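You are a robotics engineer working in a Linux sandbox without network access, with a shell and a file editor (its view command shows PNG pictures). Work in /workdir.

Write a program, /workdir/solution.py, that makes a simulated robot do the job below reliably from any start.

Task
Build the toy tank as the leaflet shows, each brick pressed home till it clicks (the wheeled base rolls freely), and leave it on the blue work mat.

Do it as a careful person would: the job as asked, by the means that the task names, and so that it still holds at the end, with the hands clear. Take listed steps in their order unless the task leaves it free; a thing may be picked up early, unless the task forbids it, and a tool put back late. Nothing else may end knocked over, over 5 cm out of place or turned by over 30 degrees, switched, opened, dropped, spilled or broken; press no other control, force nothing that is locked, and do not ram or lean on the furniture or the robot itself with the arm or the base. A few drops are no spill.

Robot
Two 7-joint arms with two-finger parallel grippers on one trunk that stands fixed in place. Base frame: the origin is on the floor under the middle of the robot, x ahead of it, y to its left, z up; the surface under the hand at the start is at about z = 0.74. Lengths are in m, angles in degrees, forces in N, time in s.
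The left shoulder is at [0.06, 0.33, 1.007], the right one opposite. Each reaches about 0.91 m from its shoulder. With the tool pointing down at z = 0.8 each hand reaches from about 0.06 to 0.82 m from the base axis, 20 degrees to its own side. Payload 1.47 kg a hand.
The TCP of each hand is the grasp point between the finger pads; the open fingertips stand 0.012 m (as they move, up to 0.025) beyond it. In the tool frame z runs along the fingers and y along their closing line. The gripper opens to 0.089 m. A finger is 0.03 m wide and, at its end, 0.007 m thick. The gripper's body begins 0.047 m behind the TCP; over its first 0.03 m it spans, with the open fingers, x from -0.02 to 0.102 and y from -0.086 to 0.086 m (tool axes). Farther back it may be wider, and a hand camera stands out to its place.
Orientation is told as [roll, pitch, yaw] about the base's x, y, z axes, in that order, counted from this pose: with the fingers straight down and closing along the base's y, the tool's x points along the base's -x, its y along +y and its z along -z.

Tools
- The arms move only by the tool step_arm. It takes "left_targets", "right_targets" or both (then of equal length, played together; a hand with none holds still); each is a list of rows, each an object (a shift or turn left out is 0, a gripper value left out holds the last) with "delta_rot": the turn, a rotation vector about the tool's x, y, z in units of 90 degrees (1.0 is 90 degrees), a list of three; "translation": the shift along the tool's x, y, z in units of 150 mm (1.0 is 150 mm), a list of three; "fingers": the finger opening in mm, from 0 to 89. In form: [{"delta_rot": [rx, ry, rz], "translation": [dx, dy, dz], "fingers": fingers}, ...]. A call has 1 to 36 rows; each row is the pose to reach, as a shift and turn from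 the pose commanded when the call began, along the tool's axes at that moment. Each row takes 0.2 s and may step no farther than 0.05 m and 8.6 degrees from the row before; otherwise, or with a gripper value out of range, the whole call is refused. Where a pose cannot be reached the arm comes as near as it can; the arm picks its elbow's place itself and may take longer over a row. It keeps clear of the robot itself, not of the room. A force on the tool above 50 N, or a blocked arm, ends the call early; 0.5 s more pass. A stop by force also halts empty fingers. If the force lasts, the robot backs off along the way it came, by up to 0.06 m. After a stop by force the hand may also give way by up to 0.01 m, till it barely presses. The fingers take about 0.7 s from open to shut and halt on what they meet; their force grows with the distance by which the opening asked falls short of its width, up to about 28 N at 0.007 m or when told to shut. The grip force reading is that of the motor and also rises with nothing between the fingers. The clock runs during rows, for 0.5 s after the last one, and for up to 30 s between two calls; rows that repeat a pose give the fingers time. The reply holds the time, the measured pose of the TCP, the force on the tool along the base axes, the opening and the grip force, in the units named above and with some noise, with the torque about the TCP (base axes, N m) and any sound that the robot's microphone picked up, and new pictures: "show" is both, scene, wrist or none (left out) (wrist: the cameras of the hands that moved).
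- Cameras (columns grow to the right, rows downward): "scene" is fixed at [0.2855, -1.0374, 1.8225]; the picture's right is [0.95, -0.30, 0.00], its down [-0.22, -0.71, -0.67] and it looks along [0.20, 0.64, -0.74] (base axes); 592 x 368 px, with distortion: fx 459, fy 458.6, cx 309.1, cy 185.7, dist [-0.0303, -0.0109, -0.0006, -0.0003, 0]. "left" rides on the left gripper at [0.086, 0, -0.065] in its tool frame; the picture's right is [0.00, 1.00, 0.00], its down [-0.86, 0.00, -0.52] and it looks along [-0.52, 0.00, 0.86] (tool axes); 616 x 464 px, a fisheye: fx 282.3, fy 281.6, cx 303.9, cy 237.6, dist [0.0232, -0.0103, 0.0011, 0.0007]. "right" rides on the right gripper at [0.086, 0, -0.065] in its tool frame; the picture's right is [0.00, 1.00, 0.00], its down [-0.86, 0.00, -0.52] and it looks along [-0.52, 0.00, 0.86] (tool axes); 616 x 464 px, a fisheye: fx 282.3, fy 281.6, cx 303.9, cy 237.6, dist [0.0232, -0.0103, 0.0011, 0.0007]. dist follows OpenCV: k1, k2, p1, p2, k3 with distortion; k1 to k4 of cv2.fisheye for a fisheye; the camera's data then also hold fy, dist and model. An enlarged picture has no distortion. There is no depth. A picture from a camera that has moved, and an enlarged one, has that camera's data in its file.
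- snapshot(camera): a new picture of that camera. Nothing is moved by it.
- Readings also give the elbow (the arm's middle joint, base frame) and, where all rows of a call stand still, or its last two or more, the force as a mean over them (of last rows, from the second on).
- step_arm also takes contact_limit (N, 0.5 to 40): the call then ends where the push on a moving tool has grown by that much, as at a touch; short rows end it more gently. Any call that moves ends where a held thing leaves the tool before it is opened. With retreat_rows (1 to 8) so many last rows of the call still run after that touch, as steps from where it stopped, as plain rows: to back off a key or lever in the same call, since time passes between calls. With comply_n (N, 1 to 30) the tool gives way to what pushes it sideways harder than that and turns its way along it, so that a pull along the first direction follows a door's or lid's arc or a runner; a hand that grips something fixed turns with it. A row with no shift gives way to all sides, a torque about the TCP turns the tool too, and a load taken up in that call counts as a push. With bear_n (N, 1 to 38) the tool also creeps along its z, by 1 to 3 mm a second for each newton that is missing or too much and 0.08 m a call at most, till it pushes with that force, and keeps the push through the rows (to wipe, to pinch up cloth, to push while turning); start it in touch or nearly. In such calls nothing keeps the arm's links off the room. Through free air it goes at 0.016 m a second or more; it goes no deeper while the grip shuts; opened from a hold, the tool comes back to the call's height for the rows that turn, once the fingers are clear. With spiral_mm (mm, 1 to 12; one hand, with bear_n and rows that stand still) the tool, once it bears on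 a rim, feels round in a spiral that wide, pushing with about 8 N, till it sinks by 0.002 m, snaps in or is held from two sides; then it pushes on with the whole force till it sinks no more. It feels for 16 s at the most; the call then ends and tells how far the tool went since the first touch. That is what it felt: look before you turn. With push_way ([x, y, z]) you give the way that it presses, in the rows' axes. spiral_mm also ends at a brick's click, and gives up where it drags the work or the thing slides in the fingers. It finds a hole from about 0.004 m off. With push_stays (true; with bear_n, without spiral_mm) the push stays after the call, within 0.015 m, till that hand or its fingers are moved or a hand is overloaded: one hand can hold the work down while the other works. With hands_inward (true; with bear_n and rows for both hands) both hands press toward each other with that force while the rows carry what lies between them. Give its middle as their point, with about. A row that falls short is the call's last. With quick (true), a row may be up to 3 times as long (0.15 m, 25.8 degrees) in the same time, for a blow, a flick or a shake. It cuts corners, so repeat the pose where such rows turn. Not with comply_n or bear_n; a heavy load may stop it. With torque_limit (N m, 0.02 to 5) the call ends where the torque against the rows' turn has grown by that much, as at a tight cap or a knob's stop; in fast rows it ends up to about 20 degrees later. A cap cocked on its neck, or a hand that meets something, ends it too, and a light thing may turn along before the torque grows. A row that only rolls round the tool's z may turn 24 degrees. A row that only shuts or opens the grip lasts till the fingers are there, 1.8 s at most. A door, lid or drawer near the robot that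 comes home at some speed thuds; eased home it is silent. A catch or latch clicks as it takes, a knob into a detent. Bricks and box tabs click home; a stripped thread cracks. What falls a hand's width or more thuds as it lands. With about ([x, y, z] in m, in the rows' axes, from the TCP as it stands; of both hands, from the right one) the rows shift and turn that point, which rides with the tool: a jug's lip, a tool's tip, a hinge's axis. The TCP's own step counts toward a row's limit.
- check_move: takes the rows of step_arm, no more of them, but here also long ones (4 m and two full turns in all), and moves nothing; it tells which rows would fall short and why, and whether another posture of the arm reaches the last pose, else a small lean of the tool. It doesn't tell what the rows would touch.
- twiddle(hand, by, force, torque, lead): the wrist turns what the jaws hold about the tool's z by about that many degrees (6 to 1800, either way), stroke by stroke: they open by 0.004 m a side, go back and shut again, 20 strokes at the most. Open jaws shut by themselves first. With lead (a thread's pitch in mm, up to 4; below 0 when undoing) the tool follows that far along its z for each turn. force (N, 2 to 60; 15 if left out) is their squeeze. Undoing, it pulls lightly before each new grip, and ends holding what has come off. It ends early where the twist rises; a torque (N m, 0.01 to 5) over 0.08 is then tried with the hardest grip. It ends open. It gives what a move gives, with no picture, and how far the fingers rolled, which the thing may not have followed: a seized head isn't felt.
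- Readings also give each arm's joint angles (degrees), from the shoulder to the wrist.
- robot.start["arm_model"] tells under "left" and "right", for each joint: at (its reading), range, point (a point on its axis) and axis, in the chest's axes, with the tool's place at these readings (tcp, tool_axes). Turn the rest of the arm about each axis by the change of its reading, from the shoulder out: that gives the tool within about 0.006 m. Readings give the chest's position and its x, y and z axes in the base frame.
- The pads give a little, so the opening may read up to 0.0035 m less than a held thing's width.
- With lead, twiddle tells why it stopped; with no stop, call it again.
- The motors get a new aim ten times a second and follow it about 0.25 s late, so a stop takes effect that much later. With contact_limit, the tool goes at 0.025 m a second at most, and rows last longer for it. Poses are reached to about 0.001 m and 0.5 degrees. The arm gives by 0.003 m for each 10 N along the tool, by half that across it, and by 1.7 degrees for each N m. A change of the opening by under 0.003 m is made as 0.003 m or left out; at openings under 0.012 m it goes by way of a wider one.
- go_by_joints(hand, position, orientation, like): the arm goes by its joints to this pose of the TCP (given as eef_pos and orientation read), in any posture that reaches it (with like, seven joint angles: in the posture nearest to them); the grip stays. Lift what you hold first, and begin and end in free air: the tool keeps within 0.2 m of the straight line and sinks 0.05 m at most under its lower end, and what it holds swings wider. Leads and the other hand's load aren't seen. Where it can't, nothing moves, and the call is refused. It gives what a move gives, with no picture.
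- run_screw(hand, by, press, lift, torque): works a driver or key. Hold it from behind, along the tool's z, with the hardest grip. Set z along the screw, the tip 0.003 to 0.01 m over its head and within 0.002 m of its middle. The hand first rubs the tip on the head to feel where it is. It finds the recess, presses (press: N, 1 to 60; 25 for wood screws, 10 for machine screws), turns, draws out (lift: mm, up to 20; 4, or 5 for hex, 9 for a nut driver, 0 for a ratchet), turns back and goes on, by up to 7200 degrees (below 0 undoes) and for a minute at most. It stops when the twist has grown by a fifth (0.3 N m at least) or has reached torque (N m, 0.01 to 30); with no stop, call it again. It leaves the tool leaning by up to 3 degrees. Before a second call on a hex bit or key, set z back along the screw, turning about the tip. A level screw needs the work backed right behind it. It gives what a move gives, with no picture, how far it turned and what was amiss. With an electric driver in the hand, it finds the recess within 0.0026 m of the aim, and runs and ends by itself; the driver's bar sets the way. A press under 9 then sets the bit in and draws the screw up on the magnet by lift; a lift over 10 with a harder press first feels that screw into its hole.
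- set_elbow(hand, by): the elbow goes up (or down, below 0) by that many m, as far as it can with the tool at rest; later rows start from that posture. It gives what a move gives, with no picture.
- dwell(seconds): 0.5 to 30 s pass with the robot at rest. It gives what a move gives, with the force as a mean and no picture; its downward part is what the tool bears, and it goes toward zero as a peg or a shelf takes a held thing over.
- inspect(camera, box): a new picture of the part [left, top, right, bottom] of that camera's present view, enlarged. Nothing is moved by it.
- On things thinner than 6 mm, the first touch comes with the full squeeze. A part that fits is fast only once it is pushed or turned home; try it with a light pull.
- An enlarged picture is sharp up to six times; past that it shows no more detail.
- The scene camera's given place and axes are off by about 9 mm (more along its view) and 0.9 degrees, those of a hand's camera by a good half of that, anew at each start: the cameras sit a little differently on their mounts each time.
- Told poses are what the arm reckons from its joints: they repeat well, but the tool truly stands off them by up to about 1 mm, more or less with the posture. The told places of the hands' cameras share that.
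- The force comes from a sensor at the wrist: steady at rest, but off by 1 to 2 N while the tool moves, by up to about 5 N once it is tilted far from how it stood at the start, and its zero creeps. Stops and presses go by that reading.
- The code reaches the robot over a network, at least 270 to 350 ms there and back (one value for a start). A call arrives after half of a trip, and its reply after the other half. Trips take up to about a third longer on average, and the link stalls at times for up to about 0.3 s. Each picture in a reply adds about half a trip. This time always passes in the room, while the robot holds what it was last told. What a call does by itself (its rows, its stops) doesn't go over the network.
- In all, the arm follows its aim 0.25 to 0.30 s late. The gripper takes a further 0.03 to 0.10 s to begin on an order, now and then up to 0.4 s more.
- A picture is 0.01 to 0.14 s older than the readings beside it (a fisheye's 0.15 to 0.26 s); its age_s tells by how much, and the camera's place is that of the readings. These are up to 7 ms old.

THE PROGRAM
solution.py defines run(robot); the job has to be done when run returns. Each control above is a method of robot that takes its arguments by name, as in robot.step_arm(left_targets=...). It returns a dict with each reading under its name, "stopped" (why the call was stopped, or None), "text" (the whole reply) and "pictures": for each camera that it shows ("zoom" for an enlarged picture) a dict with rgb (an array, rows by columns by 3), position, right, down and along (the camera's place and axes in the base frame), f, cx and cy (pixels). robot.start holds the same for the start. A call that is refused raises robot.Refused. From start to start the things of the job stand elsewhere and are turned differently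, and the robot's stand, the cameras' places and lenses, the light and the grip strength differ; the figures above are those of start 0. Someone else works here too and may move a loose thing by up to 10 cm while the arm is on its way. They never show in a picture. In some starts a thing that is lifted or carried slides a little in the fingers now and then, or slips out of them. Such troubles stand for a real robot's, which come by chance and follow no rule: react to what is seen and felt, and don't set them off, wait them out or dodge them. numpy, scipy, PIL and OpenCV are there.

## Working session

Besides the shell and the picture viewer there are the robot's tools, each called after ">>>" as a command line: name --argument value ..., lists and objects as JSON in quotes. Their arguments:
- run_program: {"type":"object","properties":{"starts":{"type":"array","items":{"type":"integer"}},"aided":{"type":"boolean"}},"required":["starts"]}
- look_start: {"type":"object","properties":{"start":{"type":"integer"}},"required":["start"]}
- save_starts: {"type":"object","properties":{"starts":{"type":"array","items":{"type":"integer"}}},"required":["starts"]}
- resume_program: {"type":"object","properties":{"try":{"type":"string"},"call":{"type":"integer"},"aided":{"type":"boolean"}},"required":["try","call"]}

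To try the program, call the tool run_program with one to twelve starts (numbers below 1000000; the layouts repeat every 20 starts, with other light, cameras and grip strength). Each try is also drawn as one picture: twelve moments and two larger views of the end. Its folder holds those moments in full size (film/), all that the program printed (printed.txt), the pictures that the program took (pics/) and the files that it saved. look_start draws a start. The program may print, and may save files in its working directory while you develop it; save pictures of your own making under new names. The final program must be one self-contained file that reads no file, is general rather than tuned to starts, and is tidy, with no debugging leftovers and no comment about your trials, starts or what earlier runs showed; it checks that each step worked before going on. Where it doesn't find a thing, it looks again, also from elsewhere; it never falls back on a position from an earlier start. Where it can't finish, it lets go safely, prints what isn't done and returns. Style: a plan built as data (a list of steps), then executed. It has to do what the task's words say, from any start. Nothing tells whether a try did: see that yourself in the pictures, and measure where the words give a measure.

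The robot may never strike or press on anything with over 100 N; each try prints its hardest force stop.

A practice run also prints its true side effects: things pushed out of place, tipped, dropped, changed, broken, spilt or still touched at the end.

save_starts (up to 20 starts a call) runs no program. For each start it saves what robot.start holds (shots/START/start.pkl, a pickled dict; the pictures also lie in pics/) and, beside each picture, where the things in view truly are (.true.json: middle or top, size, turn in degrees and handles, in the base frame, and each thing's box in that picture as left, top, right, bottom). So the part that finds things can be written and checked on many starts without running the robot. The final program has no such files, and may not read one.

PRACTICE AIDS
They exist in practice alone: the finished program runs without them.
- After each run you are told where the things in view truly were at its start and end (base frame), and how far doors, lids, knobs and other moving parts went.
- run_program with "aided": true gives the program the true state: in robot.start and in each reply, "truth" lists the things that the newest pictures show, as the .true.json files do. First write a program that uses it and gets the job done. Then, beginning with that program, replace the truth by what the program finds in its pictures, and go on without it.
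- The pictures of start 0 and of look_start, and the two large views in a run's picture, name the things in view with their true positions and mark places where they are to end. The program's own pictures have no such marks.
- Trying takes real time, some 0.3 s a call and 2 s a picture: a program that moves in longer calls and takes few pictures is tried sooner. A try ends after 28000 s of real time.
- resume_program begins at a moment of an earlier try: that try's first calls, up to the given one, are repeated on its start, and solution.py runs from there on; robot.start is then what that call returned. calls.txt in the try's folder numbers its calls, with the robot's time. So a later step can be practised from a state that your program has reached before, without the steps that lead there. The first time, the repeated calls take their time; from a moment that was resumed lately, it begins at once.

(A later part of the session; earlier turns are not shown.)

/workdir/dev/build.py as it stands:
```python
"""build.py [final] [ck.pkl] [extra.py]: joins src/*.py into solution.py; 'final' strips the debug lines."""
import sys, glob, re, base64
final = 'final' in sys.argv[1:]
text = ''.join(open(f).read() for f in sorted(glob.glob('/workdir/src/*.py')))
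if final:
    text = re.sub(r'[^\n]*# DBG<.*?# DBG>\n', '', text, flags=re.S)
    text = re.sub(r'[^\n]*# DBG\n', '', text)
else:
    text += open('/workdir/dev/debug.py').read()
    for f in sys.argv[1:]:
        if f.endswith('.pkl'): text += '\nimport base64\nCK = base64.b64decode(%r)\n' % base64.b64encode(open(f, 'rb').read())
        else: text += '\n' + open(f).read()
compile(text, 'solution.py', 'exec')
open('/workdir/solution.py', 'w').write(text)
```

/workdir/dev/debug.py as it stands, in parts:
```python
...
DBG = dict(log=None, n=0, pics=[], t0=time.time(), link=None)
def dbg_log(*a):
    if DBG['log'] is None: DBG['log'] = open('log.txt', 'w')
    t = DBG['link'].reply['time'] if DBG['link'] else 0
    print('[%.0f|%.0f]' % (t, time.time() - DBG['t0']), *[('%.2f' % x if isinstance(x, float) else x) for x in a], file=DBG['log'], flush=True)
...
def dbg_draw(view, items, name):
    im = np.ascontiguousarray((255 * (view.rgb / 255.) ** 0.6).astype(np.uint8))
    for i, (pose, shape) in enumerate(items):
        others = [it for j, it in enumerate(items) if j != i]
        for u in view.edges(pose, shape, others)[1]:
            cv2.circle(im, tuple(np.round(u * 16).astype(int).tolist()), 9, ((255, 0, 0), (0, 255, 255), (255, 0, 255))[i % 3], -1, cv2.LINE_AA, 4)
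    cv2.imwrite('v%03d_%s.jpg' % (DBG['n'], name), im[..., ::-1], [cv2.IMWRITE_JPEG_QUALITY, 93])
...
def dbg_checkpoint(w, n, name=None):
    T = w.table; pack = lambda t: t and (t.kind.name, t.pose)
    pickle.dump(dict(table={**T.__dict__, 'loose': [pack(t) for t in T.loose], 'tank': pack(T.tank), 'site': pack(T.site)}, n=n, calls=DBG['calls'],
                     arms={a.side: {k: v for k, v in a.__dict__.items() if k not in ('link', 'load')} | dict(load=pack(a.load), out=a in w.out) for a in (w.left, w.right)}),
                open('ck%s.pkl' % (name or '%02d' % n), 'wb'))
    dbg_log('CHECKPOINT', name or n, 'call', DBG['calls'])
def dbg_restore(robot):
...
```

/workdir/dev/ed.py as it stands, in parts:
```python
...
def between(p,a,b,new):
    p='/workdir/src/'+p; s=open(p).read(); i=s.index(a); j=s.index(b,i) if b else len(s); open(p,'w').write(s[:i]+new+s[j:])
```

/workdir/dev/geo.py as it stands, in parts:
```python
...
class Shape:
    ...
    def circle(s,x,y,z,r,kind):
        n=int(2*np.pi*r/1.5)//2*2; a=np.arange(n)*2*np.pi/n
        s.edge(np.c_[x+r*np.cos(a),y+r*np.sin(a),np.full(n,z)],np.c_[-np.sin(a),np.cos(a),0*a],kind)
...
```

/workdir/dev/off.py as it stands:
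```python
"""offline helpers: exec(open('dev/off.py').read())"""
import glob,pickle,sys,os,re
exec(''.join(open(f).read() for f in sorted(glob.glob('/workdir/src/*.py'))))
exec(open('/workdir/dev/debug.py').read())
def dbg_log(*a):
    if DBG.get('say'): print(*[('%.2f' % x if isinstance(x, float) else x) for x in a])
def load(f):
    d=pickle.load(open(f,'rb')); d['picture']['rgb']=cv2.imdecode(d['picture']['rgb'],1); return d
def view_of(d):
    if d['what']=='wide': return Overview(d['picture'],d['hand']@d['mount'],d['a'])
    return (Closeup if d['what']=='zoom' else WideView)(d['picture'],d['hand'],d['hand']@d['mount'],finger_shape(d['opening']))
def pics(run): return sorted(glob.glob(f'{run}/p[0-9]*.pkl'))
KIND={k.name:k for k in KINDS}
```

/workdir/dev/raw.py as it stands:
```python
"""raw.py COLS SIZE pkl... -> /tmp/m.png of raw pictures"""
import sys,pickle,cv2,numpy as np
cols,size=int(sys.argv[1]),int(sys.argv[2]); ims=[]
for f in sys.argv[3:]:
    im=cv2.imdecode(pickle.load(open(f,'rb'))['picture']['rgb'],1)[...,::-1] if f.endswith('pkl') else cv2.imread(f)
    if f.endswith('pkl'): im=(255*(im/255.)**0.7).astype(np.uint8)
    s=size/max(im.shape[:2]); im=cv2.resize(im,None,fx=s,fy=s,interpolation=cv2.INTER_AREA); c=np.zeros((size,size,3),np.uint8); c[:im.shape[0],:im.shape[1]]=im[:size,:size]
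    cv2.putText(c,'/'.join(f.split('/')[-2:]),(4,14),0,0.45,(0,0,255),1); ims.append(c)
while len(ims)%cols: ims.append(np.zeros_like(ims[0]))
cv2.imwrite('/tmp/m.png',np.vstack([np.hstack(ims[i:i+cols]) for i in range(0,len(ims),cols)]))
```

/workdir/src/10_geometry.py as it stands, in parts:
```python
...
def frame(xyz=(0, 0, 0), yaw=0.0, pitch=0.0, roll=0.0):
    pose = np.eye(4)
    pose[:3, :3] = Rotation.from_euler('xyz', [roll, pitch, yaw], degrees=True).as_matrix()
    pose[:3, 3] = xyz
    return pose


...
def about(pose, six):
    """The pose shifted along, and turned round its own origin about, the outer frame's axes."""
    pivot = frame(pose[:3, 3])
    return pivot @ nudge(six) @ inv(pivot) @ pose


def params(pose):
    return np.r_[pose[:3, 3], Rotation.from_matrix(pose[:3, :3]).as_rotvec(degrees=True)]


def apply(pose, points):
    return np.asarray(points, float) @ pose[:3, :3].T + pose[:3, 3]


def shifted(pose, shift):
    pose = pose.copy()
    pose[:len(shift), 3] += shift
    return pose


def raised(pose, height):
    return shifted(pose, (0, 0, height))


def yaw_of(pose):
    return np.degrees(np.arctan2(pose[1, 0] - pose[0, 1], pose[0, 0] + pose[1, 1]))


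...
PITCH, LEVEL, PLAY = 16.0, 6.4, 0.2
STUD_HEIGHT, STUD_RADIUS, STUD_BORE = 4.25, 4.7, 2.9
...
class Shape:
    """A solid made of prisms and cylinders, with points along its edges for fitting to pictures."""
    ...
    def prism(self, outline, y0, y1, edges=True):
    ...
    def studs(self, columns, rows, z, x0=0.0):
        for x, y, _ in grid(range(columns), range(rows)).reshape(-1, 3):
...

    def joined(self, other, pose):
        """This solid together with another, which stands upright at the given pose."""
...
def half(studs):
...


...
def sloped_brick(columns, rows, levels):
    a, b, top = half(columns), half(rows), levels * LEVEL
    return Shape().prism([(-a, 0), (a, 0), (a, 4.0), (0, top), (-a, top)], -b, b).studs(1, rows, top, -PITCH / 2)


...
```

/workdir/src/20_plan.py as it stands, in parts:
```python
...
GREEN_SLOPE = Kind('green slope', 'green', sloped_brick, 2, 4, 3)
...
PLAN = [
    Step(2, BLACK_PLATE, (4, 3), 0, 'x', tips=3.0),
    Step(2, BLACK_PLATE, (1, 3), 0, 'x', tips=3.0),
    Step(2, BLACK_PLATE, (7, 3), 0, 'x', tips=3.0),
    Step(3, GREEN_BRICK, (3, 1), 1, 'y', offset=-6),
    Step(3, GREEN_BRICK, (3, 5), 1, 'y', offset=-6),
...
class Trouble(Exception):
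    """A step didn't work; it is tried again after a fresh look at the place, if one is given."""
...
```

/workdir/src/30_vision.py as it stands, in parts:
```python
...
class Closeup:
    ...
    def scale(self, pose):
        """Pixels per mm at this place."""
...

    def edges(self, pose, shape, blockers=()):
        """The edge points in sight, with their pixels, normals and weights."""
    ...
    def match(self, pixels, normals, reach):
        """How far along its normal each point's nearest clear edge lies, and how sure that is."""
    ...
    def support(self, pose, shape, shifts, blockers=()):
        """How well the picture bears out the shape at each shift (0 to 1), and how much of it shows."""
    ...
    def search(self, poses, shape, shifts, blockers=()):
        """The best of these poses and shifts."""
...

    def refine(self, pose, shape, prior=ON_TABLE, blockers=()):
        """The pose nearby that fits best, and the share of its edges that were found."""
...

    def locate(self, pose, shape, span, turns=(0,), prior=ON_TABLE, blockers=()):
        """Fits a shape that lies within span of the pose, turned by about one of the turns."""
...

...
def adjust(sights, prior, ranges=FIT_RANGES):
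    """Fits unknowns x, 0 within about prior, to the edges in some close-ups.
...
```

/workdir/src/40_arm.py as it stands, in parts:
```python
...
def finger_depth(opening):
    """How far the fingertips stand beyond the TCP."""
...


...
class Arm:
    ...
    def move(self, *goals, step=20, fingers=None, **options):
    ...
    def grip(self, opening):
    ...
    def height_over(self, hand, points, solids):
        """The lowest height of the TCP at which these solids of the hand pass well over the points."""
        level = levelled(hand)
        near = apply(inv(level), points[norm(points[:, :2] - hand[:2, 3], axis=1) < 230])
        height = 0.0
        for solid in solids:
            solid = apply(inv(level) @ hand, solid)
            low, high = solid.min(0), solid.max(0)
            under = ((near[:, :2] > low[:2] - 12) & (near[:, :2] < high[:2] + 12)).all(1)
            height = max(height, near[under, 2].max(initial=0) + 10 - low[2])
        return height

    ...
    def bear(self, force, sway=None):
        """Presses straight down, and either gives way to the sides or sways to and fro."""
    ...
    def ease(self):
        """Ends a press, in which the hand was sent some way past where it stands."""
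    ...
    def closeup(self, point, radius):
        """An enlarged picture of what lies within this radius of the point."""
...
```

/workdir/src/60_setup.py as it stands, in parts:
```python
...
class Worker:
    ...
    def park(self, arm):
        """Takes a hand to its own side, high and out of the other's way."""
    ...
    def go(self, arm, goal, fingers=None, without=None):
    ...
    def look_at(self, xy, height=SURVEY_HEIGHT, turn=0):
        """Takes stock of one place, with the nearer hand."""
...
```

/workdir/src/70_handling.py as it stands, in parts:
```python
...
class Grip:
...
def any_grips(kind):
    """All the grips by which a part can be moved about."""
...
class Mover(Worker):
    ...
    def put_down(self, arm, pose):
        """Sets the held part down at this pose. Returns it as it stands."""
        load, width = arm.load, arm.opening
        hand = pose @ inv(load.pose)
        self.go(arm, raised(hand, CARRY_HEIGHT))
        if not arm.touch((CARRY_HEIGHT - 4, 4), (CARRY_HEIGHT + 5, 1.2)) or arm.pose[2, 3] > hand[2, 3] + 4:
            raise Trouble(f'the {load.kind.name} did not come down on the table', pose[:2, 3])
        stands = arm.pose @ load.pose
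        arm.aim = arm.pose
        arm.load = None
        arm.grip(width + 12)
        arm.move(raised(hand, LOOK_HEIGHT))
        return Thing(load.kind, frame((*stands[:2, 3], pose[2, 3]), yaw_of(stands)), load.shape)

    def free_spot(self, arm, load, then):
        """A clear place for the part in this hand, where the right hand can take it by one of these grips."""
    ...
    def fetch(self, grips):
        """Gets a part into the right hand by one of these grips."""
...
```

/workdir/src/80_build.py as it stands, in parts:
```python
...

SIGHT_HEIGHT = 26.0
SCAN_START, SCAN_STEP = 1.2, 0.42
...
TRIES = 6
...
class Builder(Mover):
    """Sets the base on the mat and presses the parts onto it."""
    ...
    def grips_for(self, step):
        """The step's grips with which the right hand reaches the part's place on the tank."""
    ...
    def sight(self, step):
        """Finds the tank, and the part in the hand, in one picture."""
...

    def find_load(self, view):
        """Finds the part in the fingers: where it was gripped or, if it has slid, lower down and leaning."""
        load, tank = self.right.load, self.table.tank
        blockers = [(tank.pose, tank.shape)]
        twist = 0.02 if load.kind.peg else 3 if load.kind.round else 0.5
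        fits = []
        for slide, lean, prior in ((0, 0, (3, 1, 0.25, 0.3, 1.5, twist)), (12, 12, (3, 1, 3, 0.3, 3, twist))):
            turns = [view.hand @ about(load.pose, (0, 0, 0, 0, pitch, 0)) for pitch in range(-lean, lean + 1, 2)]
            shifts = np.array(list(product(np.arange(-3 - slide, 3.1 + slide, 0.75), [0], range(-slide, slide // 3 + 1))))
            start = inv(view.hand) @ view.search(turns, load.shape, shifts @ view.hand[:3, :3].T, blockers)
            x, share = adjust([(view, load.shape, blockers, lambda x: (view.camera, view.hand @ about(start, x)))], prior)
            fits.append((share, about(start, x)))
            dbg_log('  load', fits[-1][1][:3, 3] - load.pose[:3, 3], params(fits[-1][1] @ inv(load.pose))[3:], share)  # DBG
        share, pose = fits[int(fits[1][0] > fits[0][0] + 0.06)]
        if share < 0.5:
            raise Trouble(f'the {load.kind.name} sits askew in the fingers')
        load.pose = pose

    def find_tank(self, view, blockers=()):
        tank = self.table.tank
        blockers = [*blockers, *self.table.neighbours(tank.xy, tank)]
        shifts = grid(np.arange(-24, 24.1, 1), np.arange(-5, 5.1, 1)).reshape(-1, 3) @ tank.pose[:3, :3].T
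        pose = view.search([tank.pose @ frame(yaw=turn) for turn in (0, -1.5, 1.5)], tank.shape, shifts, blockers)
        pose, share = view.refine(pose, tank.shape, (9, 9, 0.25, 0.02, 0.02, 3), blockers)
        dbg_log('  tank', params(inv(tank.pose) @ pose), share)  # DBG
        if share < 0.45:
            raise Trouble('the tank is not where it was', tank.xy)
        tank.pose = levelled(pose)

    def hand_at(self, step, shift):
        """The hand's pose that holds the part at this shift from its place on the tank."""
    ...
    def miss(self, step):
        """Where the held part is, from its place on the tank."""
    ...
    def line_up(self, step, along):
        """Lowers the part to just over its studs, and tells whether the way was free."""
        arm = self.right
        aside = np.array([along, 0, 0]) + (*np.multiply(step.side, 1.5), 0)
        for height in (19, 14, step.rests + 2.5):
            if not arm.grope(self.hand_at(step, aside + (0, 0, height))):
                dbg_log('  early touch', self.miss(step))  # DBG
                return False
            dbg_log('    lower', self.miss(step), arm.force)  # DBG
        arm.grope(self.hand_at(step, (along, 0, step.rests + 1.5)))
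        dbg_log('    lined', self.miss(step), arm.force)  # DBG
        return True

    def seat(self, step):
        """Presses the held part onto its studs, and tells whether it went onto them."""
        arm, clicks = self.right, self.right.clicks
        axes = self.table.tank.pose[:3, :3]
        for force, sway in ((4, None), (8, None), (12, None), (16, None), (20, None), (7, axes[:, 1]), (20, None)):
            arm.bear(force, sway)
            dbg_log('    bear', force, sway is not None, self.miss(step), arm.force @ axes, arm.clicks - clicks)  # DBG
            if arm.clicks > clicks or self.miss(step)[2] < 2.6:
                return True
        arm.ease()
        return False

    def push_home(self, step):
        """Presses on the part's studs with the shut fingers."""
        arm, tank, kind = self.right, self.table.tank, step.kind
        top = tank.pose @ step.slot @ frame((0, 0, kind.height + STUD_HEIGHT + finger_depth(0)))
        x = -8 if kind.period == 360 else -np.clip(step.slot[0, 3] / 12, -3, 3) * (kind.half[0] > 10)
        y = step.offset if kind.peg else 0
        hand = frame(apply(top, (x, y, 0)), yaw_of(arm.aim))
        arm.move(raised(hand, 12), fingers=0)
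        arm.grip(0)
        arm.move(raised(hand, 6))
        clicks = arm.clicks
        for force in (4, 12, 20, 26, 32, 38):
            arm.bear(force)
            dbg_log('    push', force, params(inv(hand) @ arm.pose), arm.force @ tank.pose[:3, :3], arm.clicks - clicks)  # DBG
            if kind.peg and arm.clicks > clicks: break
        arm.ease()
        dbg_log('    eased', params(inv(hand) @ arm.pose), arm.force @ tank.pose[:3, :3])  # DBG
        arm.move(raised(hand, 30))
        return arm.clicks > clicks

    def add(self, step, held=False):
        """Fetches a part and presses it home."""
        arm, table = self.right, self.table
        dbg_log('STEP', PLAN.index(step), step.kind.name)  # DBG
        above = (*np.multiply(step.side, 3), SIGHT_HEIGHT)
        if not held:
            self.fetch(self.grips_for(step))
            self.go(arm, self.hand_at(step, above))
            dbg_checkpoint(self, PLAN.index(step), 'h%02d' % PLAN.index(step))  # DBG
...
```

```bash
cd /workdir && cat > dev/lg.sh <<'EOF'
#!/bin/bash
# lg.sh RUN [from-pattern]
f=/workdir/runs/$1/log.txt
if [ -n "$2" ]; then sed -n "/$2/,\$p" $f; else cat $f; fi | grep -v "colour\|stopped in row.*as much\|lower\|CHECKP\|guess\|heard: click$" | sed 's/^\[\([0-9]*\)|[0-9]*\]/\1/; s/  */ /g; s/\[ /[/g' | cut -c1-170
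EOF
chmod +x dev/lg.sh; dev/lg.sh 026_start11
```

```text
401 STEP 3 green 2x6 brick
401 load [-1. -0.03 -0.03] [-0. -0.83 0.09] 0.37
401 load [-0.61 0.07 -3.43] [0.02 1.84 -0.01] 0.85
401 tank [0.29 0.39 -0.01 0. 0. 0.24] 0.85
409 lined [-0.05 -0.37 5.73 0.02 0.24 -0.29] [0.1 0.5 -0.1]
411 bear 4 False [-0.68 -0.13 3.63 -0.08 0.24 -0.29] [-0.15 -0.79 2.8 ] 0
412 bear 8 False [-0.37 -0.12 3.63 -0.08 0.24 -0.29] [-0.44 -2.06 7.3 ] 0
414 bear 12 False [-0.87 -0.01 3.53 0.02 0.24 -0.29] [-0.29 -3.58 12. ] 0
416 bear 16 False [-0.81 -0.01 3.33 0.22 0.24 -0.28] [-0.35 -1.78 14.8 ] 0
418 bear 20 False [-1.78 0.19 2.92 0.42 0.34 -0.27] [-0.5 -2.25 18.6 ] 0
423 bear 7 True [-1.12 -0.03 2.82 0.42 0.34 -0.27] [-0.38 2.11 6.5 ] 0
425 bear 20 False [-1.49 -0.03 1.21 0.42 0.44 -0.27] [-0.12 -2.37 18.8 ] 0
426 press 25 [-2.1 0.04 0.13 0.52 0.24 -0.37] [-0.31 -2.31 22.7 ] 1
428 press 30 [-2.41 0.27 -1.69 0.82 0.44 -0.36] [-0.39 -1.56 27.6 ] 1
430 press 35 [-2.14 0.22 -5.02 1.12 0.74 -0.26] [-0.44 -4.69 35. ] 1
432 eased [-1.55 0.19 -4.8 0.82 0.54 -0.36] [0.6 0.6 3.9]
437 tank [-0.81 0.06 -0. 0. 0. -0.49] 0.85
437 check [0. -0. 0.1 0.04 -0.19 0. ] 0.90
437 STEP 4 green 2x6 brick
437 shift left green 2x6 brick [599.93 204.64] y 0 0
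447 close look green 2x6 brick [-1.04 -1.11 -0.23 -0.03 -0.06 -0.14] 0.94
453 table touch True 0.60 [0.2 0.1 1. ]
456 gripped 31.50 31.60 27.90 [-0.05 -0.89 -0.58 -0.1 0.2 0.08]
467 fetch green 2x6 brick [545.84 24.24] 0 47.60 7.41
476 close look green 2x6 brick [2.12 -0.63 -0.28 -0.01 -0.04 -0.04] 0.87
482 table touch True -0.30 [0.2 0.2 0.3]
485 gripped 31.50 31.60 28.40 [-0.44 -0.53 0.02 -0.2 0.3 -0.26]
489 load [-0.07 -0.03 0.08] [0.04 -0.47 -0.14] 0.86
489 load [-0.27 -0.04 0.26] [0.05 -0.4 -0.15] 0.86
489 tank [0.29 -0.33 0.04 0. 0. 0.1 ] 0.81
497 lined [-0.24 0.34 6.08 -0.06 0.03 -0.13] [0.1 0.4 0. ]
499 bear 4 False [-0.2 0.12 3.38 -0.06 0.03 -0.13] [-0.29 -1.27 4.2 ] 0
500 bear 8 False [-0.1 0.14 3.28 0.04 0.03 -0.13] [-0.21 -0.67 5.6 ] 0
502 bear 12 False [-0.08 0.24 3.18 0.04 0.03 -0.13] [-0.27 -3.58 11.7 ] 0
504 bear 16 False [-0.28 0.23 2.87 0.34 0.13 -0.23] [-0.13 -1.43 13.9 ] 0
506 bear 20 False [-0.82 0.34 2.67 0.64 0.13 -0.23] [-0.32 -2.73 19.1 ] 0
511 bear 7 True [0.13 0.19 2.67 0.84 0.13 0.06] [-0.15 3.92 6.7 ] 0
513 bear 20 False [-0.75 -0.01 1.84 0.44 0.43 0.07] [-0.33 -2.09 18.5 ] 0
514 press 25 [-0.33 -0.02 -0.54 0.44 0.23 -0.03] [-0.28 -2.95 23.9 ] 1
516 press 30 [-0.55 0.25 -1.25 0.64 0.33 -0.04] [-0.18 -1.93 28.6 ] 1
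518 press 35 [-1. 0.3 -1.34 0.64 0.23 -0.04] [-0.27 -1.9 33.6 ] 1
520 eased [-0.68 0.2 -1.34 0.44 0.23 -0.03] [0.7 0.2 10. ]
525 tank [-0.47 -0.1 -0.09 0. 0. 0.04] 0.80
525 check [0. -0. 0.18 -0.03 -0.21 0. ] 0.89
525 STEP 5 green slope
525 fetch green slope [449.46 74.12] 180 79.60 7.46
529 close look green slope [5.28 -0.29 -0.04 0. 0. 3.85] 0.03
529 TROUBLE the green slope is not where it was
```

```bash
cd /workdir
python - <<'EOF'
import sys; sys.path.insert(0,'dev'); from ed import *
between('80_build.py', "    def seat(self", None, '''    def seat(self, step):
        """Presses the held part onto its studs, and tells whether it went onto them."""
        arm, clicks = self.right, self.right.clicks
        axes = self.table.tank.pose[:3, :3]
        arm.bear(4)
        dbg_log('    touch', self.miss(step), arm.force @ axes, arm.clicks - clicks)  # DBG
        if self.miss(step)[2] > 3.5:
            arm.bear(5, axes[:, 1])
            dbg_log('    sway', self.miss(step), arm.force @ axes, arm.clicks - clicks)  # DBG
        for force in (7, 10, 13, 16, 20, 24, 28):
            if arm.clicks > clicks:
                break
            arm.bear(force)
            dbg_log('    bear', force, self.miss(step), arm.force @ axes, arm.clicks - clicks)  # DBG
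        arm.ease()
        dbg_log('  eased', self.miss(step), arm.force @ axes)  # DBG
        if arm.clicks > clicks:
            return True
        self.sight(step)
        dbg_log('  seen', self.miss(step))  # DBG
        return self.miss(step)[2] < 3.2

    def insert(self, step):
        """Puts the held part on its studs and lets go."""
        arm = self.right
        above = (*np.multiply(step.side, 3), SIGHT_HEIGHT)
        self.go(arm, self.hand_at(step, above))
        dbg_checkpoint(self, PLAN.index(step), 'h%02d' % PLAN.index(step))  # DBG
        for along in (0, 0, 0.35, -0.35, 0, 0.7, -0.7):
            self.sight(step)
            if self.line_up(step, along) and self.seat(step):
                arm.load = None
                arm.grip(arm.opening + 9)
                arm.move(raised(arm.aim, 32))
                return
            arm.move(raised(arm.aim, 4), self.hand_at(step, above))
        raise Trouble(f'the {step.kind.name} did not find its studs')

    def gap(self, step):
        """How far the part on the tank stands above its place."""
        tank, shape = self.table.tank, step.kind.shape
        view = self.right.closeup((tank.pose @ step.slot)[:3, 3], 80)
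        self.find_tank(view, [(tank.pose @ step.slot, shape)])
        slot, blockers = tank.pose @ step.slot, [(tank.pose, tank.shape)]
        pose = view.search([slot], shape, np.outer(np.arange(-1, 6, 0.5), (0, 0, 1)), blockers)
        pose, share = view.refine(pose, shape, (0.02, 0.02, 3, 1, 1, 0.02), blockers)
        dbg_log('  check', params(inv(slot) @ pose), share)  # DBG
        dbg_draw(view, [(pose, shape), (tank.pose, tank.shape)], 'check')  # DBG
        return pose[2, 3] - slot[2, 3]

    def push_home(self, step):
        """Presses on the part's studs with the shut fingers."""
        arm, tank, kind = self.right, self.table.tank, step.kind
        top = tank.pose @ step.slot @ frame((0, 0, kind.height + STUD_HEIGHT + finger_depth(0)))
        x = -8 if kind.period == 360 else -np.clip(step.slot[0, 3] / 12, -3, 3) * (kind.half[0] > 10)
        y = step.offset if kind.peg else 0
        hand = frame(apply(top, (x, y, 0)), yaw_of(arm.aim))
        arm.move(raised(hand, 12), fingers=0)
        arm.grip(0)
        arm.move(raised(hand, 6))
        clicks = arm.clicks
        for force in (4, 12, 20, 26, 32, 38):
            arm.bear(force)
            dbg_log('    push', force, params(inv(hand) @ arm.pose), arm.force @ tank.pose[:3, :3], arm.clicks - clicks)  # DBG
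            if arm.clicks > clicks:
                break
        arm.ease()
        dbg_log('    eased', params(inv(hand) @ arm.pose), arm.force @ tank.pose[:3, :3])  # DBG
        arm.move(raised(hand, 30), fingers=50)

    def add(self, step):
        """Fetches a part and presses it home."""
        arm, tank = self.right, self.table.tank
        dbg_log('STEP', PLAN.index(step), step.kind.name)  # DBG
        clicks = arm.clicks
        if not arm.load:
            self.fetch(self.grips_for(step))
        self.insert(step)
        if self.gap(step) > 0.6 or arm.clicks == clicks:
            self.push_home(step)
            self.gap(step)
        if arm.clicks == clicks:
            dbg_log('NO CLICK')  # DBG
        tank.shape = tank.shape.joined(step.kind.shape, step.slot)

    def recover(self, trouble):
        """Frees the hands after a trouble, and looks at where it happened."""
        places = [] if trouble.place is None else [trouble.place]
        for arm in list(self.out):
            if arm.load and arm.opening < 8:
                dbg_log('LOST', arm.load.kind.name, arm.pose[:3, 3])  # DBG
                arm.load = None
                places.append(arm.pose[:2, 3])
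            arm.aim = arm.pose
            arm.move(raised(arm.aim, max(self.table.height + 85 - arm.aim[2, 3], 0)))
            if arm.load:
                self.table.loose.append(self.put_down(arm, self.free_spot(arm, arm.load, any_grips(arm.load.kind))))
        for place in places:
            self.look_at(place)
''')
sub('80_build.py', "SIGHT_HEIGHT = 26.0", "SIGHT_HEIGHT = 31.0")
sub('80_build.py', "for height in (19, 14, step.rests + 2.5):", "for height in (22, 14, step.rests + 2.5):")
sub('40_arm.py', "near[under, 2].max(initial=0) + 10 - low[2]", "near[under, 2].max(initial=0) + 14 - low[2]")
EOF
cat > dev/t_go.py <<'EOF'
def attempt(w, job, *a):
    for _ in range(TRIES):
        try:
            return job(*a)
        except Trouble as t:
            dbg_log('TROUBLE', t)
            try: w.recover(t)
            except Trouble as t2: dbg_log('TROUBLE in recovery', t2)
            last = t
    raise last
def run(robot):
    try:
        if 'CK' in globals(): w, n = dbg_restore(robot)
        else:
            w = Builder(robot); n = -1
            attempt(w, w.get_bearings); attempt(w, w.take_stock)
            pickle.dump(dict(loose=[(t.kind.name,t.pose) for t in w.table.loose]), open('things.pkl','wb'))
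            dbg_checkpoint(w, -1)
        if n < 0: attempt(w, w.set_base); n = 0
        for i in range(n, len(PLAN)):
            if not w.right.load: dbg_checkpoint(w, i)
            attempt(w, w.add, PLAN[i])
        w.park(w.right)
    except Trouble as t:
        print('TROUBLE', t); dbg_log('GAVE UP', t)
EOF
python dev/build.py runs/026_start11/ck05.pkl dev/t_go.py; grep CHECKP runs/026_start11/log.txt | tail -1
```

```text
[525|289] CHECKPOINT 5 call 293
```

>>> resume_program --try "026_start11" --call 293

```text
start 11: the program ran to its end; ended at 712 s after 100 calls; force stops 0; side effects: show tank is still touched; picture: runs/027_start11/film.png
truly, at the start (base frame, m): blue work mat top [0.5, -0.2, 0.742], turned -90.0 degrees; dark grey wheeled base middle [0.564, -0.53, 0.758], turned -167.0 degrees; black two-by-six building plate middle [0.545, 0.016, 0.745], turned 56.0 degrees; black two-by-six building plate middle [0.368, -0.116, 0.747], turned 6.0 degrees; black two-by-six building plate middle [0.534, -0.409, 0.745], turned 137.0 degrees; green two-by-six brick middle [0.6, 0.202, 0.752], turned 79.0 degrees; green two-by-six brick middle [0.509, 0.191, 0.752], turned -149.0 degrees; yellow round brick middle [0.449, -0.052, 0.752], turned -163.0 degrees; yellow round brick middle [0.306, -0.648, 0.752], turned 117.0 degrees; green two-by-four sloped brick middle [0.449, 0.072, 0.752], turned 108.0 degrees; beige two-by-four building plate middle [0.37, -0.588, 0.745], turned 42.0 degrees; grey round brick middle [0.33, -0.275, 0.752], turned 164.0 degrees; light green two-by-four sloped brick middle [0.526, -0.672, 0.752], turned 45.0 degrees; light green two-by-four brick middle [0.454, 0.32, 0.752], turned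 143.0 degrees; brown round brick middle [0.443, -0.675, 0.752], turned -173.0 degrees; dark grey one-by-eight brick middle [0.321, -0.446, 0.752], turned 68.0 degrees
truly, at the end (base frame, m): blue work mat top [0.5, -0.2, 0.742], turned -90.0 degrees; dark grey wheeled base middle [0.457, -0.174, 0.76], turned -73.0 degrees; black two-by-six building plate middle [0.471, -0.22, 0.779], turned 17.0 degrees; black two-by-six building plate middle [0.457, -0.174, 0.779], turned 17.0 degrees; black two-by-six building plate middle [0.442, -0.128, 0.779], turned -163.0 degrees; green two-by-six brick middle [0.482, -0.149, 0.792], turned 107.0 degrees; green two-by-six brick middle [0.421, -0.168, 0.792], turned -73.0 degrees; yellow round brick middle [0.449, -0.052, 0.752], turned -163.0 degrees; yellow round brick middle [0.306, -0.648, 0.752], turned 117.0 degrees; green two-by-four sloped brick middle [0.566, -0.133, 0.754], turned 17.0 degrees; beige two-by-four building plate middle [0.37, -0.588, 0.745], turned 42.0 degrees; grey round brick middle [0.33, -0.275, 0.752], turned 164.0 degrees; light green two-by-four sloped brick middle [0.526, -0.672, 0.752], turned 45.0 degrees; light green two-by-four brick middle [0.454, 0.32, 0.752], turned 143.0 degrees; brown round brick middle [0.443, -0.675, 0.752], turned -173.0 degrees; dark grey one-by-eight brick middle [0.321, -0.446, 0.752], turned 68.0 degrees
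TROUBLE the green slope sits askew in the fingers
```

```bash
cd /workdir && dev/lg.sh 027_start11 | grep -v "table touch\|gripped\|close look" | head -300
```

```text
527 STEP 5 green slope
527 fetch green slope [449.46 74.12] 180 79.60 7.46
530 TROUBLE the green slope is not where it was
542 found 3 ('green slope', array([424.88, 128.34, 740.37]), np.float64(98.3))
542 STEP 5 green slope
542 fetch green slope [424.88 128.34] 180 79.60 7.56
571 load [-3.46 -0.08 -0.01] [0.03 -0.15 -0.06] 0.38
571 load [-8.41 0.2 2.62] [0. 2.53 -0.03] 0.55
571 tank [-1.63 -0.55 -0. -0. -0. -0.17] 0.87
574 early touch [5.22 -0.64 25.96 -0. -0.83 0.11]
576 load [-0.03 0.06 0.01] [0. 0.1 -0.03] 0.55
576 load [-0.61 0.08 0.18] [0.01 1.58 -0.05] 0.55
576 tank [-1.1 -0.21 0.21 -0. 0. -0.01] 0.79
578 early touch [3.5 0.84 29.56 -0.01 0.16 -0.32]
580 load [-0.08 0.01 0.03] [-0.02 0.14 0.01] 0.53
580 load [-0.87 0.04 0.21] [0. 2.24 -0.01] 0.53
580 tank [-0.86 0.3 0.02 -0. 0. 0.01] 0.80
582 early touch [3.77 -0.6 29.56 0.01 0.02 0.18]
584 load [-0.01 -0.09 0.01] [-0.01 -0.02 0.03] 0.55
584 load [-0.08 -0.08 0.08] [-0.01 0.02 0.04] 0.54
584 tank [-0.71 -0.11 0.01 -0. 0. 0.01] 0.81
586 early touch [4.16 0.22 29.56 0.03 0.04 0.21]
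588 load [-0.06 0.04 0.02] [-0.01 0.11 -0.01] 0.51
588 load [-0.25 0.06 0.15] [-0. 0.36 -0.01] 0.51
588 tank [-0.62 0.06 -0.01 -0. 0. 0. ] 0.81
590 early touch [2.56 0.02 29.59 -0.06 -0.17 -0.3 ]
592 load [-0.02 -0.02 0.02] [0. 0.02 0.01] 0.55
592 load [-0.12 -0.01 0.11] [-0. 0.07 0.01] 0.55
592 tank [-1.02 -0.21 -0.01 -0. 0. 0. ] 0.81
594 early touch [3.5 0.42 29.6 -0.06 -0.09 0.21]
596 load [-0.01 -0.27 0.02] [-0. -0.08 0.01] 0.56
596 load [-0.02 -0.02 0.02] [-0.01 -0.02 0.01] 0.54
596 tank [-1.01 0.12 -0.07 -0. -0. 0.03] 0.83
598 early touch [3.84 -0.98 29.46 0.04 0.49 -0.12]
600 TROUBLE the green slope did not find its studs
606 TROUBLE in recovery the green slope did not come down on the table
606 STEP 5 green slope
609 load [0.1 0.22 0.01] [0.01 -0.18 -0.05] 0.53
609 load [0.13 0.22 0.02] [0. -0.3 -0.04] 0.54
609 tank [-4.02 0.04 0.11 -0. 0. 0. ] 0.82
611 early touch [2.4 0.08 25.3 0.03 0.17 0.23]
613 load [0.01 0.05 0.02] [0.01 -0.11 -0.02] 0.55
613 load [-0.1 0.07 0.13] [0.01 -0.07 -0.03] 0.54
613 tank [-3.94 0.1 0.05 -0. 0. -0. ] 0.83
616 early touch [4.12 0.09 25.48 0.02 0.18 0.01]
618 load [-0.04 -0.03 0.02] [0.01 0.11 -0.02] 0.52
618 load [-0.05 -0.11 0.03] [0.01 0.11 -0.01] 0.54
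618 tank [-2.22 -0.16 -0.01 -0. 0. 0.01] 0.84
620 early touch [3.97 -0.03 29.41 0.02 0.07 -0.01]
622 load [-0. 0.02 -0.01] [-0.01 0.02 0.02] 0.54
622 load [0.08 -0.05 -0.07] [-0.01 -0.08 0.02] 0.56
622 tank [-0.87 0.24 0.04 -0. 0. -0.08] 0.82
624 early touch [3.95 -0.11 29.59 0.03 -0.25 -0.01]
626 load [0.01 0.05 0. ] [0. -0. -0.01] 0.53
626 load [0.09 0.05 -0.06] [0. -0.08 -0.01] 0.54
626 tank [-1.81 -0.32 -0.03 -0. 0. 0.01] 0.83
628 early touch [4.23 0.2 29.38 -0.07 0.25 -0.03]
630 load [-0.01 0.08 0. ] [0. -0.02 -0.01] 0.51
630 load [0.47 0.04 -0.2 ] [0. -1.06 -0.01] 0.53
630 tank [0.1 0.09 0.01 -0. 0. 0.02] 0.81
632 early touch [3.16 0.31 29.61 0.03 -0.23 -0.06]
634 load [-0.01 -0.27 0. ] [-0.01 0.1 0.02] 0.54
634 load [-0.04 -0.22 -0.02] [-0.01 0.28 0.01] 0.54
634 tank [-1.01 0.16 0.04 -0. 0. 0.01] 0.80
636 early touch [3.3 -0.15 29.43 -0.06 0.17 -0.04]
638 TROUBLE the green slope did not find its studs
646 TROUBLE in recovery the green slope did not come down on the table
646 STEP 5 green slope
651 load [-0. -0.17 0.01] [-0.01 0.04 0. ] 0.55
651 load [-0.01 -0.17 0.15] [-0.02 -0.33 0.02] 0.53
651 tank [0.08 -0.12 -0.03 -0. 0. 0.06] 0.82
654 early touch [2.24 0.5 29.71 0.05 -0.27 0.19]
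655 load [0.06 -0.18 0.02] [-0.01 -0.15 0.02] 0.53
655 load [0.34 -0.19 -0.05] [-0. -0.91 0.01] 0.54
655 tank [-0.58 0.27 -0.05 -0. 0. -0.12] 0.84
658 early touch [3.48 0.35 29.14 -0.04 0.39 -0.17]
659 load [0.01 -0.07 0.02] [0. -0.12 0.01] 0.55
659 load [-0.18 -0.11 0.2 ] [0.01 0.02 0.01] 0.54
659 tank [-1.86 -0.18 0.07 -0. 0. 0.06] 0.82
662 early touch [3.61 -0.04 29.62 0.16 0.1 -0.22]
664 load [-0.01 -0.09 0.03] [0. -0.04 -0. ] 0.50
664 load [0.14 -0.33 -0.13] [0.01 -0.09 -0.02] 0.49
664 tank [-1.07 0.2 0.03 -0. 0. -0. ] 0.80
666 early touch [4. -0.35 29.52 0.05 0.14 0.28]
668 load [-0.01 -0.12 0.01] [0.02 0.06 -0.06] 0.53
668 load [-0.13 -0.21 0.02] [0.01 0.48 -0.03] 0.53
668 tank [-0.63 -0.4 -0.05 -0. 0. -0.01] 0.83
670 early touch [3.04 0.67 29.71 0.03 -0.22 -0.17]
672 load [-0.07 -0.14 0.01] [0. 0.2 0.01] 0.49
672 load [1.08 -0.17 -0.79] [-0.02 -1.62 0.02] 0.51
672 TROUBLE the green slope sits askew in the fingers
681 TROUBLE in recovery the green slope did not come down on the table
681 STEP 5 green slope
685 load [0.01 -0.18 0.01] [0. 0. 0.] 0.51
685 load [-0.16 -0.2 -0.08] [-0. 0.87 0.01] 0.53
685 tank [-0.47 0.05 0.01 -0. 0. 0.07] 0.81
688 early touch [2.54 0.79 29.8 0.13 -0.22 0.16]
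689 load [-0. 0.05 0.01] [0. 0.08 -0.01] 0.50
689 load [0.09 -0.63 -0.08] [0.01 0.08 -0.03] 0.55
689 TROUBLE the green slope sits askew in the fingers
698 TROUBLE in recovery the green slope did not come down on the table
698 STEP 5 green slope
703 load [-1.99 -0.16 0.04] [-0.01 0.18 0.03] 0.45
703 load [-0.43 -0.04 -2.83] [-0.02 2.15 0.03] 0.49
703 TROUBLE the green slope sits askew in the fingers
712 TROUBLE in recovery the green slope did not come down on the table
712 GAVE UP the green slope sits askew in the fingers
```

```bash
cd /workdir && ls runs/027_start11/v*.jpg | head -5; grep "gripped\|table touch\|close look" runs/027_start11/log.txt; python dev/raw.py 3 520 $(ls runs/027_start11/v*pick.jpg | tail -1) $(ls runs/027_start11/v*sight.jpg | head -2)
```

```text
runs/027_start11/v001_pick.jpg
runs/027_start11/v004_pick.jpg
runs/027_start11/v005_sight.jpg
runs/027_start11/v006_sight.jpg
runs/027_start11/v007_sight.jpg
[530|108]   close look green slope [ 4.88 -1.99 -0.05 -0.    0.    2.62] 0.02
[552|121]   close look green slope [-1.62  0.79  0.04  0.01  0.04 -0.18] 0.74
[559|124]   table touch True 0.27 [-0.3  0.1  1.4]
[562|125]   gripped 63.60 63.60 27.50 [ 0.12  0.1  -0.61 -0.2  -0.1   0.2 ]
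```

View /tmp/m.png

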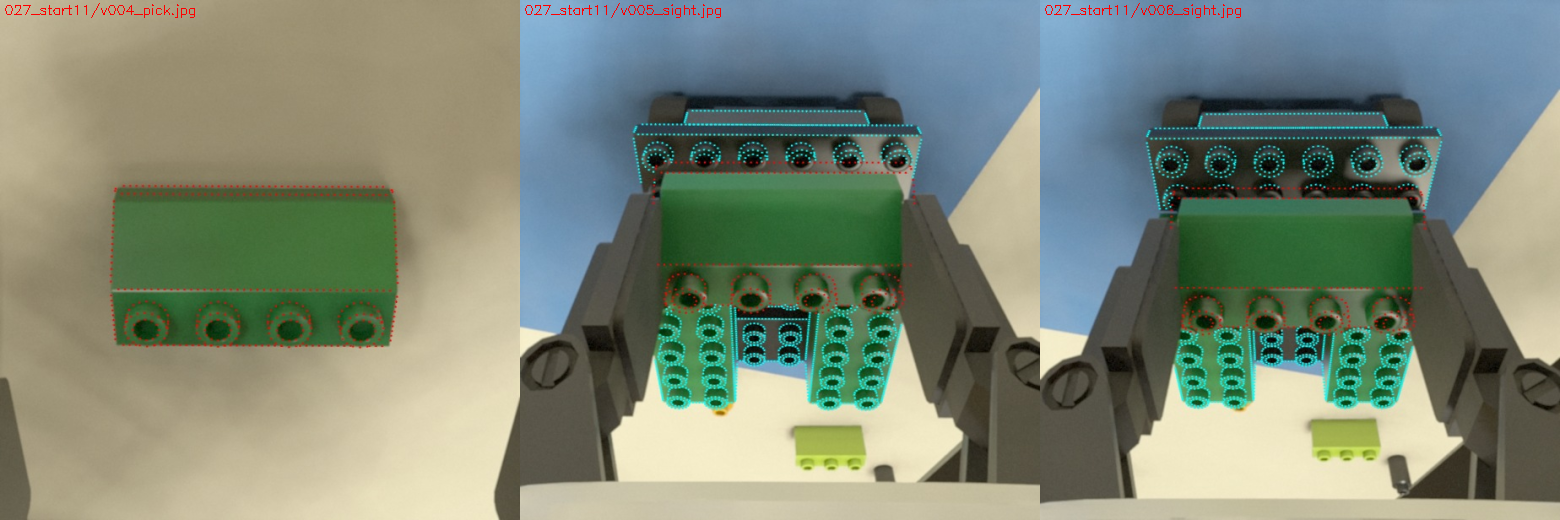

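```bash
cd /workdir && cat > /tmp/a.py <<'EOF'
exec(open('/workdir/dev/off.py').read())
import time
for f in ('005','006','020'):
    d=load(f'runs/027_start11/p{f}.pkl'); v=view_of(d)
    lp=inv(Grip(GREEN_SLOPE,'y',2.5,6.0,180).hand())
    sh=np.stack(np.meshgrid(np.arange(-15,15.1,.75),[0],np.arange(-20,5,1)),-1).reshape(-1,3)
    res=[]
    for a in range(-30,31,3):
        p=v.hand@about(lp,(0,0,0,0,a,0)); s=v.support(p,GREEN_SLOPE.shape,sh@v.hand[:3,:3].T)[0]
        p=shifted(p,sh[s.argmax()]@v.hand[:3,:3].T)
        st=inv(v.hand)@p
        x, share = adjust([(v, GREEN_SLOPE.shape, (), lambda x: (v.camera, v.hand @ about(st, x)))], (3,1,3,.3,3,.5))
        q=about(st,x)
        res.append((round(share,2),a,round(s.max(),3),sh[s.argmax()],q[:3,3]-lp[:3,3], params(q@inv(lp))[3:]))
    for r in sorted(res,key=lambda r:-r[0])[:5]: print(f,*r)
EOF
python /tmp/a.py
```

```text
005 0.65 -3 0.532 [ 1.5  0.  -4. ] [ 0.98 -0.02 -3.81] [-0.01 -2.1   0.02]
005 0.63 27 0.492 [-8.25  0.   -1.  ] [-8.71 -0.01 -0.64] [ 0.   28.    0.02]
005 0.62 30 0.492 [-12.75   0.     3.  ] [-11.32  -0.05   1.49] [-0.   30.29  0.02]
005 0.59 -6 0.509 [ 2.25  0.   -4.  ] [ 1.54 -0.01 -3.93] [ 0.   -3.49 -0.02]
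005 0.59 3 0.542 [-7.5  0.   2. ] [-8.66  0.17  3.15] [ 0.01  3.21 -0.05]
006 0.64 -3 0.526 [ 1.5  0.  -4. ] [ 0.98 -0.   -3.79] [ 0.   -2.03 -0.02]
006 0.61 27 0.502 [-9.  0.  0.] [-8.6  -0.01 -0.69] [ 0.01 28.39 -0.02]
006 0.6 30 0.505 [-11.25   0.     2.  ] [-10.5   -0.01   0.85] [ 0.01 30.07 -0.03]
006 0.55 0 0.534 [-7.5  0.   3. ] [-8.32  0.25  3.21] [-0.01  1.9  -0.02]
006 0.55 3 0.542 [-8.25  0.    3.  ] [-8.61  0.17  3.22] [-0.    2.87 -0.03]
020 0.62 -3 0.518 [ 1.5  0.  -4. ] [ 1.02 -0.   -3.68] [-0.01 -2.18  0.  ]
020 0.6 27 0.495 [-9.  0.  0.] [-8.55  0.08 -0.62] [ 0.01 28.23 -0.01]
020 0.57 30 0.496 [-12.   0.   3.] [-11.09   0.02   1.44] [ 0.02 30.51 -0.03]
020 0.55 -9 0.5 [ 9.75  0.   -9.  ] [10.04 -0.23 -8.99] [ 0.01 -7.65 -0.06]
020 0.55 24 0.486 [-5.25  0.   -3.  ] [-5.21  0.16 -3.18] [ 0.02 24.84 -0.03]
```

```bash
cd /workdir && cat > /tmp/a.py <<'EOF'
exec(open('/workdir/dev/off.py').read())
def draw(v,pose,shape,k=2):
    im=cv2.resize(np.ascontiguousarray((255*(v.rgb/255.)**0.6).astype(np.uint8)),None,fx=k,fy=k,interpolation=cv2.INTER_CUBIC)
    pts,px,n,w=v.edges(pose,shape); off,sure=v.match(px,n,max(2,round(0.5*v.scale(pose))))
    for u,o,s in zip(px,off,sure):
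        cv2.circle(im,tuple(np.round(((u+.5)*k-.5)*16).astype(int).tolist()),22,(255,0,0) if s>.5 and abs(o)<1.5 else (0,0,255),-1,cv2.LINE_AA,4)
    lo=(px.min(0)*k-30).astype(int).clip(0); hi=(px.max(0)*k+30).astype(int)
    return im[lo[1]:hi[1],lo[0]:hi[0],::-1]
d=load(f'runs/027_start11/p005.pkl'); v=view_of(d)
lp=inv(Grip(GREEN_SLOPE,'y',2.5,6.0,180).hand())
st=about(lp,(1,0,-3.8,0,-2.1,0))
x, share = adjust([(v, GREEN_SLOPE.shape, (), lambda x: (v.camera, v.hand @ about(st, x)))], (3,1,3,.3,3,.5))
a=draw(v,v.hand@about(st,x),GREEN_SLOPE.shape,3); print(v.rgb.shape, v.scale(v.hand@st))
cv2.imwrite('/tmp/m.png',a)
EOF
python /tmp/a.py
```

```text
(616, 616, 3) 3.9952260259263364
```

View /tmp/m.png

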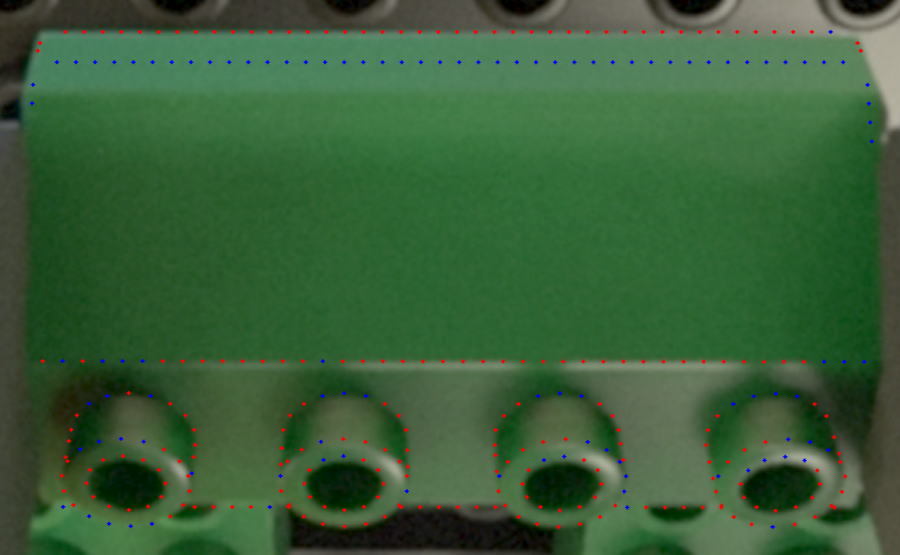

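```bash
cd /workdir && cat > /tmp/a.py <<'EOF'
exec(open('/workdir/dev/off.py').read())
def mk(lip,ridge=0):
    a,b,top=half(2),half(4),19.2
    return Shape().prism([(-a, 0), (a, 0), (a, lip), (ridge, top), (-a, top)], -b, b).studs(1, 4, top, -PITCH / 2)
d=load(f'runs/027_start11/p005.pkl'); v=view_of(d)
lp=inv(Grip(GREEN_SLOPE,'y',2.5,6.0,180).hand())
d2=load(f'runs/027_start11/p004.pkl'); v2=view_of(d2)
for lip in np.arange(3,10,0.5):
    sh=mk(lip); st=about(lp,(1,0,-3.8,0,-2.1,0))
    x, share = adjust([(v, sh, (), lambda x: (v.camera, v.hand @ about(st, x)))], (3,1,3,.3,3,.5))
    p,s2=v2.locate(frame((424.88,128.34,740),98.3),sh,4)
    print(lip, round(share,3), x, round(s2,3), p[:3,3])
EOF
python /tmp/a.py
```

```text
3.0 0.644 [-0.14 -0.02  0.03 -0.02  0.29  0.03] 0.738 [424.4  126.21 740.  ]
3.5 0.651 [-0.13 -0.02  0.02 -0.02  0.26  0.03] 0.747 [424.4  126.22 740.01]
4.0 0.654 [-0.13 -0.02  0.02 -0.02  0.25  0.03] 0.755 [424.39 126.22 740.01]
4.5 0.654 [-0.17 -0.03  0.04 -0.02  0.31  0.04] 0.767 [424.39 126.22 740.01]
5.0 0.655 [-0.17 -0.03  0.04 -0.02  0.31  0.04] 0.772 [424.39 126.23 740.02]
5.5 0.655 [-0.16 -0.03  0.04 -0.02  0.31  0.04] 0.778 [424.4 126.2 740. ]
6.0 0.652 [-0.24 -0.02  0.08 -0.02  0.4   0.04] 0.773 [424.41 126.16 739.95]
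6.5 0.812 [-0.2   0.14 -0.08  0.02  3.47 -0.01] 0.821 [424.43 126.08 739.88]
7.0 0.781 [-0.51  0.05  0.16  0.02  2.55 -0.02] 0.899 [424.43 126.04 739.82]
7.5 0.853 [-0.28 -0.01  0.06 -0.02  0.96  0.05] 0.905 [424.41 126.11 739.87]
8.0 0.811 [-0.45 -0.05  0.27 -0.02  0.22  0.04] 0.845 [424.42 126.13 739.89]
8.5 0.692 [-0.3  -0.03  0.16 -0.01  0.23  0.04] 0.778 [424.43 126.06 739.82]
9.0 0.667 [-0.29 -0.03  0.12 -0.01  0.44  0.04] 0.771 [424.44 126.05 739.81]
9.5 0.667 [-0.3  -0.03  0.12 -0.01  0.45  0.04] 0.762 [424.44 126.05 739.81]
```

```bash
cd /workdir && python - <<'EOF'
import sys; sys.path.insert(0,'dev'); from ed import *
sub('10_geometry.py', "(a, 4.0)", "(a, 7.5)")
between('80_build.py', "    def find_load(self", "    def find_tank(self", '''    def find_load(self, view):
        """Finds the part in the fingers: where it was before or, if it has slid, higher or lower and leaning."""
        load, tank = self.right.load, self.table.tank
        blockers = [(tank.pose, tank.shape)]
        twist = 0.02 if load.kind.peg else 3 if load.kind.round else 0.5

        def fit(pitch, slides, prior):
            shifts = np.array(list(product(np.arange(-4.5, 4.6, 0.75), [0], slides))) @ view.hand[:3, :3].T
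            start = inv(view.hand) @ view.search([view.hand @ about(load.pose, (0, 0, 0, 0, pitch, 0))], load.shape, shifts, blockers)
            x, share = adjust([(view, load.shape, blockers, lambda x: (view.camera, view.hand @ about(start, x)))], prior)
            return share, about(start, x)

        unmoved = fit(0, [0], (3, 1, 0.25, 0.3, 1.5, twist))
        slid = max((fit(pitch, range(-11, 7), (3, 1, 3, 0.3, 3, twist)) for pitch in range(-9, 10, 3)), key=lambda fit: fit[0])
        for share, pose in (unmoved, slid): dbg_log('  load', pose[:3, 3] - load.pose[:3, 3], params(pose @ inv(load.pose))[3:], share)  # DBG
        share, pose = slid if slid[0] > unmoved[0] + 0.06 else unmoved
        if share < 0.5:
            raise Trouble(f'the {load.kind.name} sits askew in the fingers')
        load.pose = pose

''')
sub('70_handling.py', "arm.pose[2, 3] > hand[2, 3] + 4:", "arm.pose[2, 3] > hand[2, 3] + 14:")
EOF
python dev/build.py runs/027_start11/ckh05.pkl dev/t_go.py; grep CHECKP runs/027_start11/log.txt | head -3;  cp runs/027_start11/ckh05.pkl /tmp/x.pkl; python - <<'EOF'
import pickle; print(pickle.load(open('/tmp/x.pkl','rb'))['calls'])
EOF
```

```text
[527|105] CHECKPOINT 5 call 293
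[571|130] CHECKPOINT h05 call 311
[609|173] CHECKPOINT h05 call 336
389
```

```bash
cd /workdir && python - <<'EOF'
s=open('/workdir/dev/debug.py').read()
s=s.replace("open('ck%s.pkl' % (name or '%02d' % n), 'wb'))","open('ck%d.pkl' % DBG['calls'], 'wb'))")
open('/workdir/dev/debug.py','w').write(s)
EOF
python dev/build.py runs/026_start11/ck05.pkl dev/t_go.py
```

```text
(no output)
```

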